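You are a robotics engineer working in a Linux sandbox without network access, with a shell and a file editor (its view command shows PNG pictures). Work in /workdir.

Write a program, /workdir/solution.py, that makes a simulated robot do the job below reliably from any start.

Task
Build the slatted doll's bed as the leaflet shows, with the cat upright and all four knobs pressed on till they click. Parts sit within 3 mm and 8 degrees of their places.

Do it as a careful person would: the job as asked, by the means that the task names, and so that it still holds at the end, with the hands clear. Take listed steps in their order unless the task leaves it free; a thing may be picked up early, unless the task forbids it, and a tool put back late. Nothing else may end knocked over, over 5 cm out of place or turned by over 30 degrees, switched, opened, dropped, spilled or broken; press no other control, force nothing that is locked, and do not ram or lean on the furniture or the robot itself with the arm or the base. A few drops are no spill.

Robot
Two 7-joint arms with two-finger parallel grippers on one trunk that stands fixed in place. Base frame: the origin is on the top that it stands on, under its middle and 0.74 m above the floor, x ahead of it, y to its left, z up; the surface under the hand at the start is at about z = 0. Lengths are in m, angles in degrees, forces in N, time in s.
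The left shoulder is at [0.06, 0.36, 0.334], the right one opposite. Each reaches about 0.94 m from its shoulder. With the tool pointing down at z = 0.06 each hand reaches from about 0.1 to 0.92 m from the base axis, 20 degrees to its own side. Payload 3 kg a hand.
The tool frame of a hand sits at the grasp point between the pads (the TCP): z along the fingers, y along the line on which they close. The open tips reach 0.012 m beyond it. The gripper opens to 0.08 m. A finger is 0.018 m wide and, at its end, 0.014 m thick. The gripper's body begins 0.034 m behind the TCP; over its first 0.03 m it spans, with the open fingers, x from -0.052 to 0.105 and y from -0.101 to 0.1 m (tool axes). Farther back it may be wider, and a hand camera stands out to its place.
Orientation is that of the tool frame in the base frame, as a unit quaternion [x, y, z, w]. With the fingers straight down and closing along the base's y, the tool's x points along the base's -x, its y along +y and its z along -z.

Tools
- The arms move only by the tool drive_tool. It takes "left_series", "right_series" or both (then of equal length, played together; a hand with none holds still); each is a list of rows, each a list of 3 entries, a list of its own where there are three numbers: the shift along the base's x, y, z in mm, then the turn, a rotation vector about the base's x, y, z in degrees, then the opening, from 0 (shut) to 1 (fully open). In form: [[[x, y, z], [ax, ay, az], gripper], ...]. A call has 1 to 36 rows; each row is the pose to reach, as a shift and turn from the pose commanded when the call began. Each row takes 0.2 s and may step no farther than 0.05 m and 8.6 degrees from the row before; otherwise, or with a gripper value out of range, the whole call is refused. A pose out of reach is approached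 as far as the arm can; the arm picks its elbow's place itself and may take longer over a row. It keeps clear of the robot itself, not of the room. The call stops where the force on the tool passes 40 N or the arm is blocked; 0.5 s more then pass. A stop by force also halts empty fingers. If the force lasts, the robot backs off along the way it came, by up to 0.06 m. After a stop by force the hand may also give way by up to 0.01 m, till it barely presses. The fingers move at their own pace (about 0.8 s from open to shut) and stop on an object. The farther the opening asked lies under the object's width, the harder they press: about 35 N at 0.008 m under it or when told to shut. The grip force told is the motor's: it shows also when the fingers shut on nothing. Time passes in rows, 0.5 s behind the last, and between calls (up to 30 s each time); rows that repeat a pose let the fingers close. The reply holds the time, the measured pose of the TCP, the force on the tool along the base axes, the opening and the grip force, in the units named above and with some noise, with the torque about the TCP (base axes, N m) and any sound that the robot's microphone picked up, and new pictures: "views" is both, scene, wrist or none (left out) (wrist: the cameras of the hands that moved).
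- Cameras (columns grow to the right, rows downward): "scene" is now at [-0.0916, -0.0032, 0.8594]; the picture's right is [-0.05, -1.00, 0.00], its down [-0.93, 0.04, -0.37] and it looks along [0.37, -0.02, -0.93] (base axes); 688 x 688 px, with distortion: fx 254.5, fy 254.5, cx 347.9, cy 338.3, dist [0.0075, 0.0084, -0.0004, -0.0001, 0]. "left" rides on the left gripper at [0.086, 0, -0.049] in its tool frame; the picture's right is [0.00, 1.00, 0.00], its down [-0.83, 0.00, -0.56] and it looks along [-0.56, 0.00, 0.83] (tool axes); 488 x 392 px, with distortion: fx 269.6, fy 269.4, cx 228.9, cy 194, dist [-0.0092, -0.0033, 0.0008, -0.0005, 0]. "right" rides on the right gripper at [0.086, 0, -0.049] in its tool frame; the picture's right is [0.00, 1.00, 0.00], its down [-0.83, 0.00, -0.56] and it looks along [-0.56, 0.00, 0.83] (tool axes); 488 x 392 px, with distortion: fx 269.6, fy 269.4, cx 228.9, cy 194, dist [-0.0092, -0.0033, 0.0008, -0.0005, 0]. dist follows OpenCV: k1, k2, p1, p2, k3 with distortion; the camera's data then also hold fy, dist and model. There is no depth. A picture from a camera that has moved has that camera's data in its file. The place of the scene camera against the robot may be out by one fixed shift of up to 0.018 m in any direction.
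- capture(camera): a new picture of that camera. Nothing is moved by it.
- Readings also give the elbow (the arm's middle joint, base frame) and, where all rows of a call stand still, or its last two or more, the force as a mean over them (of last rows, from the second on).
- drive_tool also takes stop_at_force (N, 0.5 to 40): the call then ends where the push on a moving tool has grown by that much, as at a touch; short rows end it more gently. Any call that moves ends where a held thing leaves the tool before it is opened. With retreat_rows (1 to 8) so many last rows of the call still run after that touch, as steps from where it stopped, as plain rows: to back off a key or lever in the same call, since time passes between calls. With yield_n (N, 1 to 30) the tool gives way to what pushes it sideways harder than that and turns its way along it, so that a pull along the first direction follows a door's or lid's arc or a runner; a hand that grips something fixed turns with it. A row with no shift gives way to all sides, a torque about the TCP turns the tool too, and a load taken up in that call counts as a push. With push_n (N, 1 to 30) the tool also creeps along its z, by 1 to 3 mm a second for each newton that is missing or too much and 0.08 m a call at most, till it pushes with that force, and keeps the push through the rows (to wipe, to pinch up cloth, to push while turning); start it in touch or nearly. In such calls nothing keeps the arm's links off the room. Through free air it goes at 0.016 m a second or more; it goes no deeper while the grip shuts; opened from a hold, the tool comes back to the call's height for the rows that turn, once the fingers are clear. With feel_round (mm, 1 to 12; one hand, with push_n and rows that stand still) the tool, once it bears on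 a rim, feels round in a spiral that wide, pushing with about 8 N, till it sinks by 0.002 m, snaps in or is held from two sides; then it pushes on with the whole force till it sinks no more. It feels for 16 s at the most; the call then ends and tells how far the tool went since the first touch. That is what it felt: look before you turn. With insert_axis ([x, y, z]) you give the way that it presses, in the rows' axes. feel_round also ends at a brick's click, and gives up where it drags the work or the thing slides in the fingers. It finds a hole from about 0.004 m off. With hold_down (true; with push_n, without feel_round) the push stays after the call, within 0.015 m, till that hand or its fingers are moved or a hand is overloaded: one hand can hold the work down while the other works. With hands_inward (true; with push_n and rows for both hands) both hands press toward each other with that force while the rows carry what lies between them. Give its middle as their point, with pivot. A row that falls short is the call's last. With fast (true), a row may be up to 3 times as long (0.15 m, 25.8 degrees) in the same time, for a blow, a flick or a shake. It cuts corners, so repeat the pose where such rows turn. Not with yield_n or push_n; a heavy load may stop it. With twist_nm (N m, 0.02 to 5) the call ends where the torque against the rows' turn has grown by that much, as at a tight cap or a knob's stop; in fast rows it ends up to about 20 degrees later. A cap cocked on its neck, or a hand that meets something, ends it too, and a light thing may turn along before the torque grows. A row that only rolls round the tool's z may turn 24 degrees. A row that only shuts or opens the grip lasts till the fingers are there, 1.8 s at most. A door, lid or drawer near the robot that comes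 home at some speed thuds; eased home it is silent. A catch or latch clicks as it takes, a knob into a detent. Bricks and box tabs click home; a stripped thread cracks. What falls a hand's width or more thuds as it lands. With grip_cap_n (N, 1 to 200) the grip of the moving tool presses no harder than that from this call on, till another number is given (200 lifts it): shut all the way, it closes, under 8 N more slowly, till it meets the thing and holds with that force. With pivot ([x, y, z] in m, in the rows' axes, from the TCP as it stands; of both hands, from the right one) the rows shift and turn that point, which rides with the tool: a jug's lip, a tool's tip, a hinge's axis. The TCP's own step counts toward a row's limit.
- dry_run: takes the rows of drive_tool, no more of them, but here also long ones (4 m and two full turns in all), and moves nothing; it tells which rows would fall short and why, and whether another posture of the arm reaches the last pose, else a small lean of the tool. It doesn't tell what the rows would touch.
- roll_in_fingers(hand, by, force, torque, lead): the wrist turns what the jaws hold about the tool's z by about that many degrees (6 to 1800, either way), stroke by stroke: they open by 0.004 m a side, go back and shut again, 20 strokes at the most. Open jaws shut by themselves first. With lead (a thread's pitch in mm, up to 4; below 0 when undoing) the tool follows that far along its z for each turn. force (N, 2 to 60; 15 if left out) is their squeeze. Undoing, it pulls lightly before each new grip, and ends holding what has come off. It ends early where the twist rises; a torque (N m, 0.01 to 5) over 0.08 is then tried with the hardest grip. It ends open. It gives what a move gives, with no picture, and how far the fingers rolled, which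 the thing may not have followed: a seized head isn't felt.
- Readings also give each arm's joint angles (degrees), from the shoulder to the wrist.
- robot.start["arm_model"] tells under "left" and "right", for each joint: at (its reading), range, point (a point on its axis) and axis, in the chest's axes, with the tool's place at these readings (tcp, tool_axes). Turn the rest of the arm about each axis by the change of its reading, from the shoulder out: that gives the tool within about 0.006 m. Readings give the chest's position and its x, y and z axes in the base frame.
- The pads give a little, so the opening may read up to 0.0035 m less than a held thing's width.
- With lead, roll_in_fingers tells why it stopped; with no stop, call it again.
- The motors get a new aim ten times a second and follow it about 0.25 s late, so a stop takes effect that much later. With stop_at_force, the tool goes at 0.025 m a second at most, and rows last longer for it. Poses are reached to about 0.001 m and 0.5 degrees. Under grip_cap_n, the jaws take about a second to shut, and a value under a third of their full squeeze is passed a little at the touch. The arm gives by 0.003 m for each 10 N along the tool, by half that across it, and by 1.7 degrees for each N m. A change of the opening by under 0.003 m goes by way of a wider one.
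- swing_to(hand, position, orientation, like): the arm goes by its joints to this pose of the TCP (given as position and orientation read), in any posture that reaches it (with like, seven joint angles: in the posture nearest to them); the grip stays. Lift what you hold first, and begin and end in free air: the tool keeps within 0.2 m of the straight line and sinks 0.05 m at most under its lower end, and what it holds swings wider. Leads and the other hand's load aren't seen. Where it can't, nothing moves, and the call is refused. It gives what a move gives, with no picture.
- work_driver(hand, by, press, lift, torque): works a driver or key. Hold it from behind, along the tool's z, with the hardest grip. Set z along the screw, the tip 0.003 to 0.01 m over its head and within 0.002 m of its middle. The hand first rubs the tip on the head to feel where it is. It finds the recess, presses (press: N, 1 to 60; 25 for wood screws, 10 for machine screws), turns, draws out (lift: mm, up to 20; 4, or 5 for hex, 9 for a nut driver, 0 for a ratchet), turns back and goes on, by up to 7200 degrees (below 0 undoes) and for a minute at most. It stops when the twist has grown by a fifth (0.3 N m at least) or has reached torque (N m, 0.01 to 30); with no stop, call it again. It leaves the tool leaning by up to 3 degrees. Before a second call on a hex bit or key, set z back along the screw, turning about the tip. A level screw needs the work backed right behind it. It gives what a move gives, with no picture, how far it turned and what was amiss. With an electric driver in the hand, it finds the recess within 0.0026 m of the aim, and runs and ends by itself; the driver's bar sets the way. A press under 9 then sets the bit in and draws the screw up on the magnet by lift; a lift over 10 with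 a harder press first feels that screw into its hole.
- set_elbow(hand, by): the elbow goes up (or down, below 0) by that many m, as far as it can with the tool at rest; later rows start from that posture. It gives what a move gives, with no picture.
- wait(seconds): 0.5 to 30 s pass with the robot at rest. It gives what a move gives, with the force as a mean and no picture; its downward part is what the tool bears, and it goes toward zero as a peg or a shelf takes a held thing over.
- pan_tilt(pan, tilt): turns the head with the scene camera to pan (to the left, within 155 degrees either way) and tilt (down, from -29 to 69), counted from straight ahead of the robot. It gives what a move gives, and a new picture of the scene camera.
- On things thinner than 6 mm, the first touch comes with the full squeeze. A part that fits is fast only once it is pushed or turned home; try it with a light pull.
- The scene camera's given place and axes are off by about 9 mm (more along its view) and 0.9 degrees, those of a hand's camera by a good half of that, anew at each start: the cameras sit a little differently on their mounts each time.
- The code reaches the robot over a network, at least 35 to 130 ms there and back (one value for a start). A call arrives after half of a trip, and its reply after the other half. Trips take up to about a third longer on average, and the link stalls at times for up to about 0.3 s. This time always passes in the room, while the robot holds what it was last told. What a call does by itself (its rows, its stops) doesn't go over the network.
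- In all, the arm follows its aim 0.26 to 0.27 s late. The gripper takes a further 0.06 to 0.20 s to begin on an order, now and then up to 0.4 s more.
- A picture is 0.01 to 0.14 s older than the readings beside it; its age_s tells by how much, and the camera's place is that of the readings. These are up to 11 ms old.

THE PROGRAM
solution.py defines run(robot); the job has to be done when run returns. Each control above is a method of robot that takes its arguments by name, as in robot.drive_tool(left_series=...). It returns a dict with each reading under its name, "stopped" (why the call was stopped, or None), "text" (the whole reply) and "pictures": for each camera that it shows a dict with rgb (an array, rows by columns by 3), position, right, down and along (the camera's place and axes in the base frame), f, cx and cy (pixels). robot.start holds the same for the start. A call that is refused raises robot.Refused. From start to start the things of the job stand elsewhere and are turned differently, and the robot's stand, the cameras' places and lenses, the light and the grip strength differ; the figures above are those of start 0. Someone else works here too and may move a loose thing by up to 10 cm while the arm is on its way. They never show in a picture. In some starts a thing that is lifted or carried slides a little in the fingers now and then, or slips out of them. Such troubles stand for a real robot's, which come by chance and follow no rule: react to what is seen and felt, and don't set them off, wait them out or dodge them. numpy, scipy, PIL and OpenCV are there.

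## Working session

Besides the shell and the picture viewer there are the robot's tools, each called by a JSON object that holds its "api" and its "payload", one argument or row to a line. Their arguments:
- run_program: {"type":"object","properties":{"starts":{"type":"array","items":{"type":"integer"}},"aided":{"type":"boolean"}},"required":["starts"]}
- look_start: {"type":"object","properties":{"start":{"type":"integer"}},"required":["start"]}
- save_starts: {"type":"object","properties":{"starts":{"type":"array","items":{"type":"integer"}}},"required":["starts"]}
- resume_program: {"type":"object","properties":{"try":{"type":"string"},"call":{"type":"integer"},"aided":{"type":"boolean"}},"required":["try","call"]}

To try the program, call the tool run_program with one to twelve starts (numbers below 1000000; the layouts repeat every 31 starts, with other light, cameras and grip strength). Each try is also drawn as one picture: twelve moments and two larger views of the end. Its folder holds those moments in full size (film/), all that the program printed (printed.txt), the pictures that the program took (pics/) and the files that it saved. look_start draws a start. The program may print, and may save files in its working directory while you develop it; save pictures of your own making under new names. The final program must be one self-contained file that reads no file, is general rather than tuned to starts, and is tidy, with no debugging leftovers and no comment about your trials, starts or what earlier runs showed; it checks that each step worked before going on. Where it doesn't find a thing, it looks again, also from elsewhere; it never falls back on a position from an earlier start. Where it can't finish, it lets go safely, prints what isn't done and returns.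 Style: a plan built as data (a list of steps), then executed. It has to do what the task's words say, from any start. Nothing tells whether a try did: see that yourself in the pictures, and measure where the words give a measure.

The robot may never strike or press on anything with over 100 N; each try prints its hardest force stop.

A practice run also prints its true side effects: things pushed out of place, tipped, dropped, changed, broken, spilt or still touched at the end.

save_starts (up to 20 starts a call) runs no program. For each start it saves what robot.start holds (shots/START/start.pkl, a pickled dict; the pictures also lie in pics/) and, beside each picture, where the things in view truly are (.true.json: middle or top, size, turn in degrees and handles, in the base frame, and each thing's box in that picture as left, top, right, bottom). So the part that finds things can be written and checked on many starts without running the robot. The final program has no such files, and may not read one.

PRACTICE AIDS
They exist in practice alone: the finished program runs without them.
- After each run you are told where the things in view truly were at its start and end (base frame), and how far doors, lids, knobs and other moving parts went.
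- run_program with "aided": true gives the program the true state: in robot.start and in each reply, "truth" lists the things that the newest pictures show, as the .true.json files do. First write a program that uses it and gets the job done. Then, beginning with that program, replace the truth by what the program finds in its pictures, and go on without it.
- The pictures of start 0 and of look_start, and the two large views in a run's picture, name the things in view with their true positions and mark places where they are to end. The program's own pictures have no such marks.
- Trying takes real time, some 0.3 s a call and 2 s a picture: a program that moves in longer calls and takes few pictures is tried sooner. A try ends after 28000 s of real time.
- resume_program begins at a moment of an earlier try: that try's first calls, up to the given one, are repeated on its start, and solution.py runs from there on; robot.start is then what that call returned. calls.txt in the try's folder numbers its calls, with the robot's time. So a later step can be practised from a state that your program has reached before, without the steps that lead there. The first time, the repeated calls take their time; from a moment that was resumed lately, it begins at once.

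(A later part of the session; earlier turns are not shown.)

```bash
cd /workdir/tmp && cat g1.py && timeout 550 python g4.py a.png 9 11 19 4 2 8 18 7 12 16
```

```text
import sys,glob,pickle,time
exec(''.join(open(f).read() for f in sorted(glob.glob('/workdir/src/[a-z]_*.py'))))
np.set_printoptions(precision=1,suppress=True,linewidth=170)
K={k.name:k for k in KIT}
def bench(s):
    d=pickle.load(open(f'/workdir/tmp/stock/{s}.pkl','rb')); B=Bench(); B.frame=Thing(FRAME,d['frame']); B.holder=Thing(HOLDER,d['holder'])
    B.leaflets=[Thing(LEAFLET,a) for a in d['leaflets']]; B.loose=[Thing(K[n],a) for n,a in d['loose']]; B.clutter=Boxes(*d['clutter']); return B
def lean(st): return round(np.degrees(np.arccos(np.clip(-st.tool[2,2],-1,1))))
def router(s): return Router(bench(s),{h:[] for h in HANDS})
```

View /workdir/tmp/a.png

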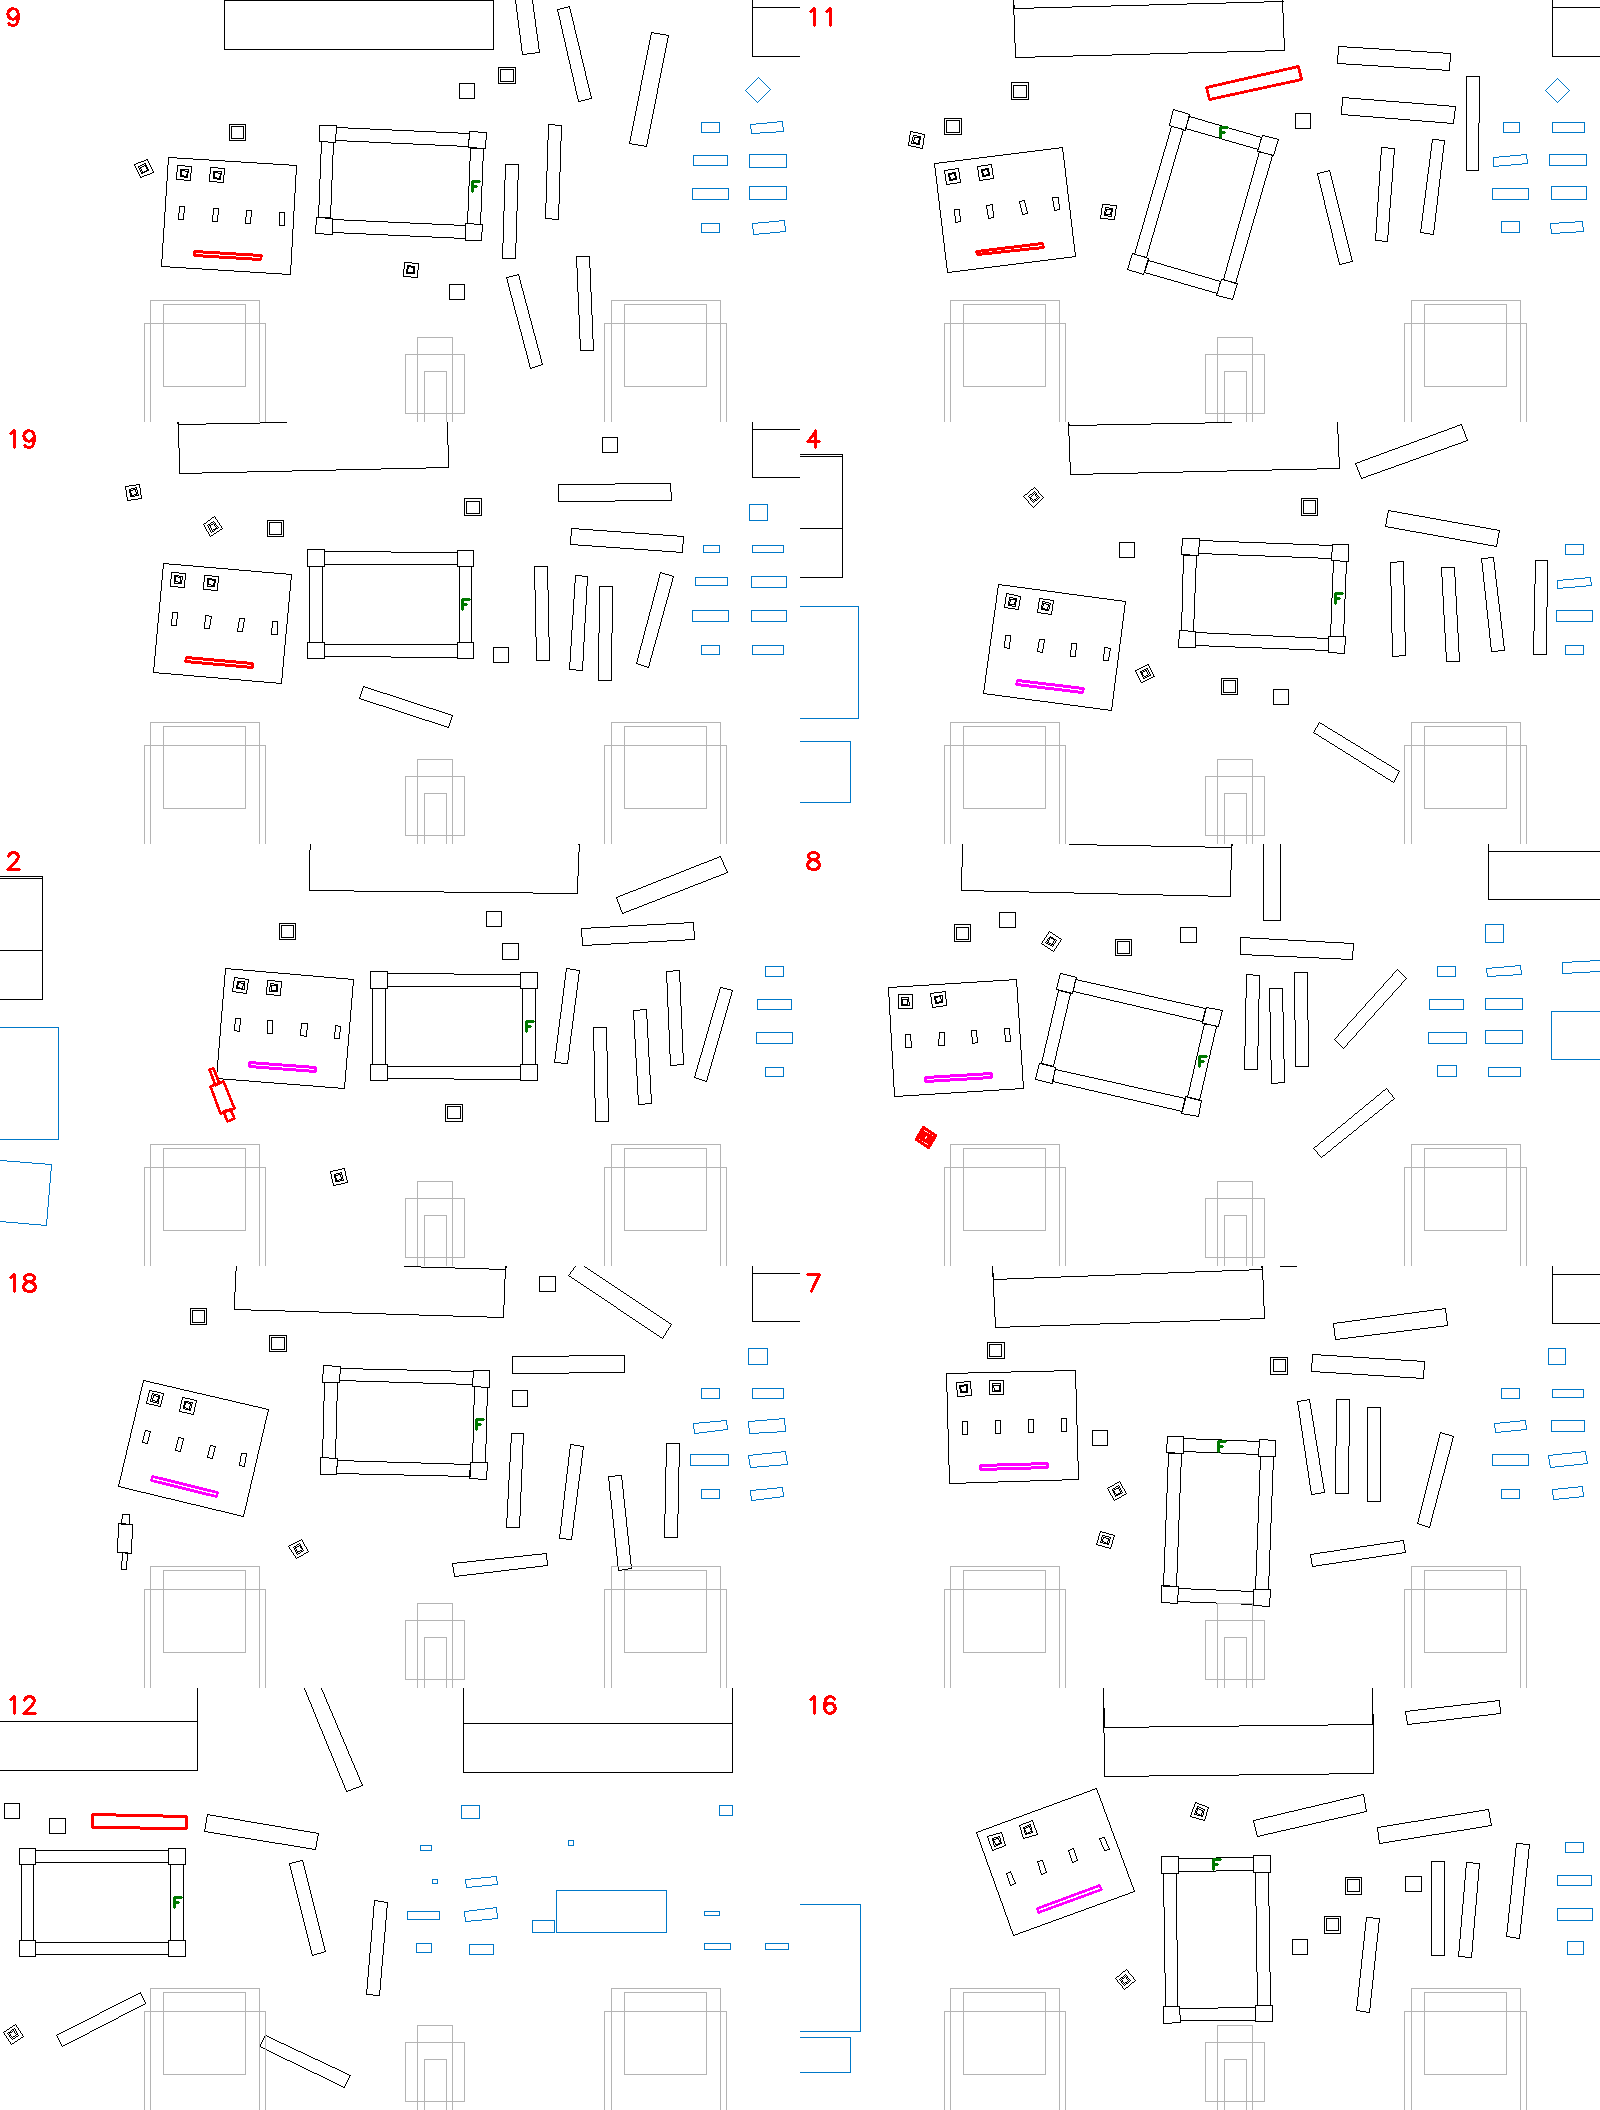

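```bash
cd /workdir && cat tmp/h1.py tmp/lg.py tmp/vis.py tmp/tl.py; ls runs | tail -40 | tr '\n' ' '; grep -h -A1 "knob" runs/022_start3100/log.txt | cut -c1-900
```

```text
from lg import *
run=int(sys.argv[1])
for d in sorted(glob.glob(f'/workdir/runs/{run:03d}_*')):
    s=int(d.split('start')[-1]); L=load(run,s)
    for i,(n,kw,r) in enumerate(L):
        h=[l for l in r.get('text','').splitlines() if l.startswith('heard')]
        if h:
            hand=kw.get('hand') or ('left' if 'left_series' in kw else 'right')
            print(s,i,round(r['t']),n,{k:v for k,v in kw.items() if k in('push_n','stop_at_force','feel_round')},h,np.round(r[hand+'_position'],3),r[hand+'_ft_force'],(r['stopped'] or '')[:40])
import pickle,sys,numpy as np,glob
sys.path.insert(0,'/workdir')
np.set_printoptions(precision=4,suppress=True,linewidth=170)
def rundir(run,start=None):
    return sorted(glob.glob(f'/workdir/runs/{int(run):03d}_*' if start is None else f'/workdir/runs/{int(run):03d}_start{start}'))[0]
def load(run,start=None):
    if isinstance(run,tuple): run,start=run
    out=[]
    with open(rundir(run,start)+'/log.pkl','rb') as f:
        while True:
            try: out.append(pickle.load(f))
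            except Exception: break
    return out
import sys; sys.path.insert(0,'/workdir/tmp')
from lg import *
import glob
exec(''.join(open(f).read() for f in sorted(glob.glob('/workdir/src/[a-y]_*.py'))))
ERR0={'left':np.array([.58,-1.27,-3.13,6.15,6.29,2.37])*1e-3,'right':np.array([3.28,2.08,-2.14,8.83,3.01,0])*1e-3,'scene':np.zeros(6)}
def cams(err=None):
    c={h:Camera() for h in HANDS}
    for h in HANDS:
        if err is not None: c[h].mount_error=err[h]
    return c
def rtool(r,h): return pose(r[h+'_position'],Rotation.from_quat(r[h+'_orientation']).as_matrix())
def getviews(run,C,only=None):
    V=[];last=None
    for i,(n,kw,r) in enumerate(load(run)):
        if 'left_position' in r: last=r
        if n!='capture' or (only is not None and not only(i,len(V))): continue
        for h,p in r.get('pictures',{}).items():
            if h=='scene': continue
            o=OTHER[h]; q=last[o+'_joint angles']
            body=MAST+PEDESTALS+arm_boxes(o,q)+hand_boxes(last[o+'_grip_width']).moved(rtool(last,o))+finger_boxes(last[h+'_grip_width']).moved(rtool(last,h))
            v=View(p,C[h],rtool(last,h),body); v.name=h; v.rgb=p['rgb']; v.call=i; v.r=last; V.append(v)
    return V
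def draw(v,items,sc=4,crop=True,pad=14,gain=1.0,size=None,rot=True,boxes=None):
    im=cv2.resize(np.clip(v.rgb[...,::-1]*gain,0,255).astype('u1'),None,fx=sc,fy=sc,interpolation=cv2.INTER_CUBIC); allp=[]
    for it in items:
        shape,at=it[:2]; bl=it[2] if len(it)>2 else Boxes()
        P,uv,n=visible_edges(v,shape,at,bl); allp.append(uv)
        for u in uv: cv2.circle(im,tuple(int(round(c*4)) for c in (u+0.5)*sc-0.5),4,(0,0,255),-1,cv2.LINE_AA,2)
    for w,h in (zip(boxes.where,boxes.half+boxes.skin[:,None]) if boxes is not None else ()):
        if (apply(inverse(v.camera),apply(w,CORNERS*h))[:,2]<0.02).any(): continue
        c=(v.project(apply(w,CORNERS*h))+0.5)*sc-0.5
        for i in range(8):
            for b in (1,2,4):
                if not i&b: cv2.line(im,tuple(int(a) for a in c[i]),tuple(int(a) for a in c[i|b]),(0,255,0),1,cv2.LINE_AA)
    if crop:
        allp=np.concatenate(allp)
        if len(allp)==0: return None
        lo=np.maximum(allp.min(0)-pad,0)*sc; hi=(allp.max(0)+pad)*sc
        im=im[int(lo[1]):int(hi[1]),int(lo[0]):int(hi[0])]
    if size: 
        k=size/max(im.shape[:2]); im=cv2.resize(im,None,fx=k,fy=k,interpolation=cv2.INTER_AREA if k<1 else cv2.INTER_CUBIC)
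    return np.ascontiguousarray(im[::-1,::-1]) if rot and v.name!='scene' else im
def sheet(ims,cols,out='/workdir/tmp/a.png'):
    ims=[i for i in ims if i is not None]
    H=max(i.shape[0] for i in ims);W=max(i.shape[1] for i in ims)
    ims=[np.pad(i,((0,H-i.shape[0]),(0,W-i.shape[1]),(0,0))) for i in ims]
    while len(ims)%cols: ims.append(ims[0]*0)
    cv2.imwrite(out,np.vstack([np.hstack(ims[i:i+cols]) for i in range(0,len(ims),cols)]))

KIND={'doll bed frame':FRAME,'bed lath':LATH,'headboard slat':SLAT,'footboard panel':PANEL,'tall bed post':TALL_POST,'short bed post':SHORT_POST,'head rail':HEAD_RAIL,'foot rail':FOOT_RAIL,'ball knob':BALL,'flat knob':CAP,'slat holder':HOLDER}
def truth_of(run):
    out=[]
    for n,kw,r in load(run):
        for t in r.get('truth') or []:
            if not any(t['name']==o['name'] and np.linalg.norm(np.subtract(t['centre'],o['centre']))<0.01 for o in out): out.append(t)
    return out
def true_pose(t):
    k=KIND[t['name']]; return shift(*t['centre'][:2])@turn('z',t['yaw'])
SURVEYS={s:14 for s in (0,12,16)}|{s:15 for s in (1,2,3,4,5,6,7,8,9,10,11,13)}
def zero(): return {k:np.zeros(6) for k in ERR0}
def calibrated(run):
    """views of a full run with cameras calibrated as in the run"""
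    C=cams(); V=getviews(run,C); n=next(i for i,v in enumerate(V) if v.r[v.name+'_grip_width']<.07 or i==len(V)-1)
    S=V[:n]; F=find([v for v in S if v.nominal[2,3]>.38][:11],FRAME,Boxes(),least=.2)[0][1]; F=calibrate(S[:11],F,Boxes())[0]; F=calibrate(S,F,Boxes())[0]
    F=max((track_frame(S[-6:],a,Boxes()) for a in (F,F@turn('z',180))),key=lambda f:f[1])[0]; F=calibrate(S,F,Boxes())[0]
    return V,F,n
# timeline: tl.py run start [from to]
from lg import *
L=load(int(sys.argv[1]),int(sys.argv[2])); a=int(sys.argv[3]) if len(sys.argv)>3 else 0; b=int(sys.argv[4]) if len(sys.argv)>4 else None
last=None;n=0
for i,(name,kw,r) in enumerate(L):
    if 'refused' not in r and name!='start': n+=1
    if i in range(len(L))[a:b]:
        h=kw.get('hand') or kw.get('camera') or ('left' if 'left_series' in kw else 'right')
        if 'refused' in r: print(i,name,h,'REFUSED',r['refused'],np.round(kw.get('position',0),3),np.round(kw.get('like',0)))
        elif name=='dry_run': print(i,n,'dry',r['text'][:150])
        elif name=='capture': print(i,n,'capture',h)
        else: print(i,n,name[:5],h[0],r['t'],np.round(r[h+'_position'],4),np.round(r[h+'_joint angles']).astype(int),'w',r[h+'_grip_width'],'F',r[h+'_ft_force'],(r['stopped'] or '')[:30],[l for l in r['text'].splitlines() if l.startswith('heard')] or '')
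015_start8 015_start9 016_start0 016_start4 017_start4 018_start4 019_start0 019_start4 019_start5 019_start6 020_start0 020_start14 020_start17 020_start18 021_start19 021_start20 021_start22 021_start23 021_start24 021_start25 021_start26 021_start28 021_start29 022_start3100 022_start3101 022_start3103 022_start3104 022_start3106 022_start3108 022_start3113 022_start3114 022_start3117 022_start3119 023_start0 024_start0 024_start1 024_start2 025_start0 026_start0 027_start0 ball knob [-117.   72.] r 813 c0.0 seen 0.72 [0.5 0.1] seen 0.74 [-0.  -0.1] w-1.9  | frame 0.96 [-0.2  0.2] 0.02 > [ 0.3 -0.1 -0.1] press 6 0.0 5.8 None [] press 10 0.0 9.0 None [] press 15 -0.2 14.4 None [] press 22 -1.6 22.3 None [] press 30 -2.5 30.9 None []
ball knob [-117.  -72.] r 856 c0.8 seen 0.71 [0.3 0.2] seen 0.73 [0.3 0.2] w-1.5  | frame 0.79 [ 0. -0.] 0.03 > [-0.3  0.1 -0.2] press 6 -0.1 6.9 None [] press 10 -0.1 9.3 None [] press 15 -0.3 14.6 None [] press 22 -0.7 22.5 None [] press 30 -9.8 23.8 None ['heard: pop']
 CHECK frame 0.90 | 0.85 [ 0.   0.2 -0.7] [-0.2  0.   0. ] | 0.67 [-0.1  0.1  1.2] [0. 0. 0.]
flat knob [117.  72.] l 902 c0.2 seen 0.79 [ 1.2 -0.6] seen 0.77 [-0.4  0.7] w-0.7  | frame 0.94 [0.4 0.1] 0.03 > [ 0.1 -0.3  0.1] press 6 -0.1 8.3 None [] press 10 -0.3 10.4 None [] press 15 -0.5 15.1 None [] press 22 -0.8 23.1 None [] press 30 -0.9 30.3 None []
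flat knob [117. -72.] r 955 c0.4 seen 0.84 [1.3 0.2] seen 0.75 [-0.3  0.1] w-0.7  | frame 0.94 [-0.3 -0.8] 0.02 > [0.4 0.3 0.2] press 6 -0.4 5.7 None [] press 10 -0.2 9.5 None [] press 15 -1.3 13.6 None [] press 22 -1.4 21.1 None [] press 30 -1.5 28.9 None []
 CHECK frame 0.97 | 0.97 [-0.   0.4  1.2] [-0.1  0.  -0. ] | 0.92 [-0.1  0.1  0.3] [0. 0. 0.]
```

```bash
cd /workdir/tmp && python h1.py 22 | cut -c1-170; python tl.py 22 3100 -40 | cut -c1-170
```

```text
3100 502 842 drive_tool {'stop_at_force': 4} ['heard: snap'] [0.394 0.183 0.176] [-0.1, 0.6, 0.2] stopped in row 21 (right hand): the forc
3100 528 884 drive_tool {'stop_at_force': 4} ['heard: snap'] [0.252 0.192 0.175] [-0.3, -0.1, 0.6] stopped in row 21 (right hand): the forc
3100 533 895 drive_tool {'push_n': 30} ['heard: pop'] [0.25  0.197 0.165] [1.8, -4.0, 23.8] 
3100 555 941 drive_tool {'stop_at_force': 4} ['heard: snap'] [ 0.381 -0.05   0.124] [0.6, 0.3, 0.9] stopped in row 21 (left hand): the force
3100 561 953 drive_tool {} ['heard: pop'] [ 0.382 -0.051  0.123] [-0.8, -0.8, -0.3] 
3100 584 992 drive_tool {'stop_at_force': 4} ['heard: snap'] [ 0.237 -0.04   0.124] [0.0, -0.2, -0.8] stopped in row 20 (right hand): the forc
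3100 590 1004 drive_tool {} ['heard: pop'] [ 0.238 -0.039  0.123] [-0.6, -0.4, -0.4] 
3103 432 824 drive_tool {'stop_at_force': 4} ['heard: snap'] [0.385 0.287 0.176] [-0.1, -0.5, 0.8] stopped in row 22 (right hand): the forc
3103 457 867 drive_tool {'stop_at_force': 4} ['heard: snap'] [0.247 0.289 0.175] [0.6, -0.2, 0.6] stopped in row 22 (right hand): the forc
3103 484 922 drive_tool {'stop_at_force': 4} ['heard: snap'] [0.238 0.052 0.128] [-1.5, -0.9, 0.3] stopped in row 21 (right hand): the forc
3103 509 970 drive_tool {'stop_at_force': 4} ['heard: snap'] [0.387 0.054 0.126] [0.4, 0.4, 1.6] stopped in row 21 (left hand): the force
3106 526 973 drive_tool {'stop_at_force': 4} ['heard: snap'] [ 0.235 -0.016  0.175] [-1.3, 0.4, -0.3] stopped in row 21 (right hand): the forc
3106 548 1014 drive_tool {'stop_at_force': 4} ['heard: snap'] [ 0.378 -0.014  0.176] [-0.4, -0.4, 0.8] stopped in row 22 (right hand): the forc
3106 577 1072 drive_tool {'stop_at_force': 4} ['heard: snap'] [ 0.384 -0.247  0.126] [-0.8, -1.0, -0.2] stopped in row 21 (left hand): the force
3106 601 1112 drive_tool {'stop_at_force': 4} ['heard: snap'] [ 0.242 -0.251  0.127] [0.5, 0.3, 1.0] stopped in row 22 (left hand): the force
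3113 444 834 drive_tool {'stop_at_force': 4} ['heard: snap'] [ 0.329 -0.177  0.176] [-0.2, 0.1, -0.6] stopped in row 22 (left hand): the force
3113 466 873 drive_tool {'stop_at_force': 4} ['heard: snap'] [ 0.184 -0.173  0.175] [0.0, 0.2, 1.3] stopped in row 21 (left hand): the force
3113 471 884 drive_tool {'push_n': 30} ['heard: pop'] [ 0.186 -0.187  0.167] [-3.0, 3.0, 26.8] 
3113 493 926 drive_tool {'stop_at_force': 4} ['heard: snap'] [0.333 0.057 0.126] [-0.2, -0.2, 1.7] stopped in row 21 (right hand): the forc
3113 518 976 drive_tool {'stop_at_force': 4} ['heard: snap'] [0.189 0.059 0.128] [0.2, -0.7, 0.8] stopped in row 22 (right hand): the forc
3114 445 873 drive_tool {'stop_at_force': 4} ['heard: snap'] [0.396 0.069 0.176] [-0.7, -0.1, 0.8] stopped in row 22 (left hand): the force
3114 470 917 drive_tool {'stop_at_force': 4} ['heard: snap'] [0.252 0.066 0.176] [0.2, 0.3, 0.8] stopped in row 21 (left hand): the force
3114 485 952 swing_to {} ['heard: pop, thud'] [0.497 0.083 0.114] [0.2, -0.4, -0.4] 
554 520 swing l 935.7 [ 0.3809 -0.0491  0.1416] [ 46  13   6 134  -3  33  80] w 0.0233 F [-0.2, 0.3, -0.5]  
555 521 drive l 940.6 [ 0.3813 -0.0497  0.1239] [ 46  16   6 134  -3  31  81] w 0.0233 F [0.6, 0.3, 0.9] stopped in row 21 (left hand): ['heard: snap']
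556 522 drive l 942.7 [ 0.3816 -0.0501  0.1238] [ 46  16   6 133  -3  31  81] w 0.0233 F [-0.4, 1.5, 8.3]  
557 523 drive l 944.9 [ 0.3818 -0.0506  0.1236] [ 46  16   5 133  -3  31  81] w 0.0233 F [0.4, 1.3, 10.4]  
558 524 drive l 947.1 [ 0.3822 -0.0506  0.1234] [ 46  16   5 133  -3  31  81] w 0.0233 F [-0.5, 2.7, 15.1]  
559 525 drive l 949.2 [ 0.3824 -0.0509  0.1231] [ 46  16   6 133  -3  31  81] w 0.0233 F [-1.2, 4.1, 23.1]  
560 526 drive l 951.4 [ 0.3826 -0.0512  0.123 ] [ 46  16   6 133  -3  31  81] w 0.0233 F [-3.4, 6.0, 30.3]  
561 527 drive l 953.3 [ 0.3824 -0.0508  0.1233] [ 46  16   6 133  -3  31  81] w 0.0399 F [-0.8, -0.8, -0.3]  ['heard: pop']
562 528 drive l 954.9 [ 0.3816 -0.0498  0.1486] [ 46  12   6 133  -2  34  80] w 0.0399 F [-0.6, 0.0, 0.8]  
563 529 drive r 957.8 [ 0.2655 -0.6536  0.5155] [-54 -35  -1 125   0  90 -45] w 0.0396 F [0.2, -1.0, 0.1]  
564 530 swing l 961.0 [0.5451 0.3764 0.3471] [ -4 -11   2 129  -2  62  18] w 0.0399 F [0.1, 0.0, -0.5]  
565 531 swing l 964.0 [0.2661 0.653  0.5156] [-54 -35  -1 125   0  90 -44] w 0.0399 F [0.3, 0.8, 0.0]  
566 532 swing r 966.2 [ 0.5451 -0.5028  0.3165] [ -10  -10   -6  134   -4   48 -102] w 0.0396 F [0.9, 0.2, 0.8]  
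567 533 swing r 968.3 [ 0.5387 -0.1602  0.1154] [  32   15  -10  143   -9    6 -158] w 0.0396 F [0.9, -0.1, 0.1]  
568 534 swing r 969.3 [ 0.5384 -0.1594  0.055 ] [  33   26  -10  141   -5   -2 -160] w 0.0396 F [-0.4, 1.0, 0.2]  
569 535 capture right
570 536 swing r 971.2 [ 0.5384 -0.1596  0.235 ] [  28   -2   -5  143   -9   24 -160] w 0.0396 F [0.9, -0.2, -0.6]  
571 537 swing r 974.5 [ 0.5691 -0.1546  0.2336] [ 17   7   5 125  -1  48 -53] w 0.0396 F [0.3, 0.9, 0.5]  
572 538 swing r 975.6 [ 0.5691 -0.1546  0.1137] [ 17  20   5 128  -3  32 -51] w 0.0396 F [-0.3, 0.0, -0.7]  
573 539 swing r 976.6 [ 0.5688 -0.1541  0.0538] [ 19  28   2 126  -2  25 -51] w 0.0396 F [-0.4, 0.0, 0.2]  
574 540 capture right
575 541 swing r 977.5 [ 0.5697 -0.1544  0.0541] [ 19  28   2 126  -2  25 -51] w 0.0396 F [0.4, -0.6, -1.2]  
576 542 drive r 980.0 [ 0.5707 -0.1543  0.0131] [ 19  34   2 124  -3  21 -51] w 0.0396 F [-0.6, -0.2, 0.2]  
577 543 drive r 981.2 [ 0.5706 -0.1533  0.0131] [ 20  34   2 124  -3  21 -51] w 0.0233 F [-1.3, -0.5, -0.1]  
578 544 capture right
579 545 drive r 982.8 [ 0.5702 -0.1544  0.0536] [ 19  29   3 126  -3  25 -51] w 0.0233 F [-0.4, 0.0, -0.8]  
580 546 swing r 984.2 [ 0.5696 -0.1549  0.1733] [ 17  13   4 127  -2  40 -52] w 0.0233 F [0.3, 0.7, 0.5]  
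581 547 swing r 986.2 [ 0.2366 -0.0414  0.1593] [ 62 -12  -1 162   0  29 -40] w 0.0233 F [-0.1, -0.9, 0.2]  
582 548 capture right
583 549 swing r 987.1 [ 0.2368 -0.0404  0.1419] [ 62  -8  -1 162   0  26 -40] w 0.0233 F [0.6, 0.1, 0.3]  
584 550 drive r 991.8 [ 0.2372 -0.0404  0.1245] [ 62  -5  -1 163   0  22 -41] w 0.0233 F [0.0, -0.2, -0.8] stopped in row 20 (right hand) ['heard: snap']
585 551 drive r 994.0 [ 0.2371 -0.0399  0.1241] [ 62  -5   0 163   0  22 -40] w 0.0235 F [1.7, -0.1, 5.7]  
586 552 drive r 996.1 [ 0.2375 -0.04    0.1243] [ 62  -5  -1 163   0  22 -41] w 0.0235 F [-0.6, -0.5, 9.5]  
587 553 drive r 998.3 [ 0.2373 -0.0395  0.1232] [ 62  -4   0 162   0  22 -41] w 0.0234 F [-0.1, -2.3, 13.6]  
588 554 drive r 1000.5 [ 0.2373 -0.0391  0.1231] [ 62  -4   0 162   0  22 -40] w 0.0234 F [-0.7, -5.2, 21.1]  
589 555 drive r 1002.6 [ 0.2375 -0.0393  0.123 ] [ 62  -4   0 162   0  22 -41] w 0.0234 F [-3.1, -5.9, 28.9]  
590 556 drive r 1004.5 [ 0.2375 -0.0393  0.1232] [ 61  -4   0 162   0  22 -41] w 0.0406 F [-0.6, -0.4, -0.4]  ['heard: pop']
591 557 drive r 1006.0 [ 0.2366 -0.0405  0.1504] [ 61 -10   0 162   0  28 -41] w 0.0406 F [-0.3, 0.5, 0.5]  
592 558 swing r 1007.4 [ 0.3072 -0.0698  0.2377] [ 47 -21   3 156   1  46 -38] w 0.0406 F [-0.3, -0.3, 0.7]  
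593 559 capture right
```

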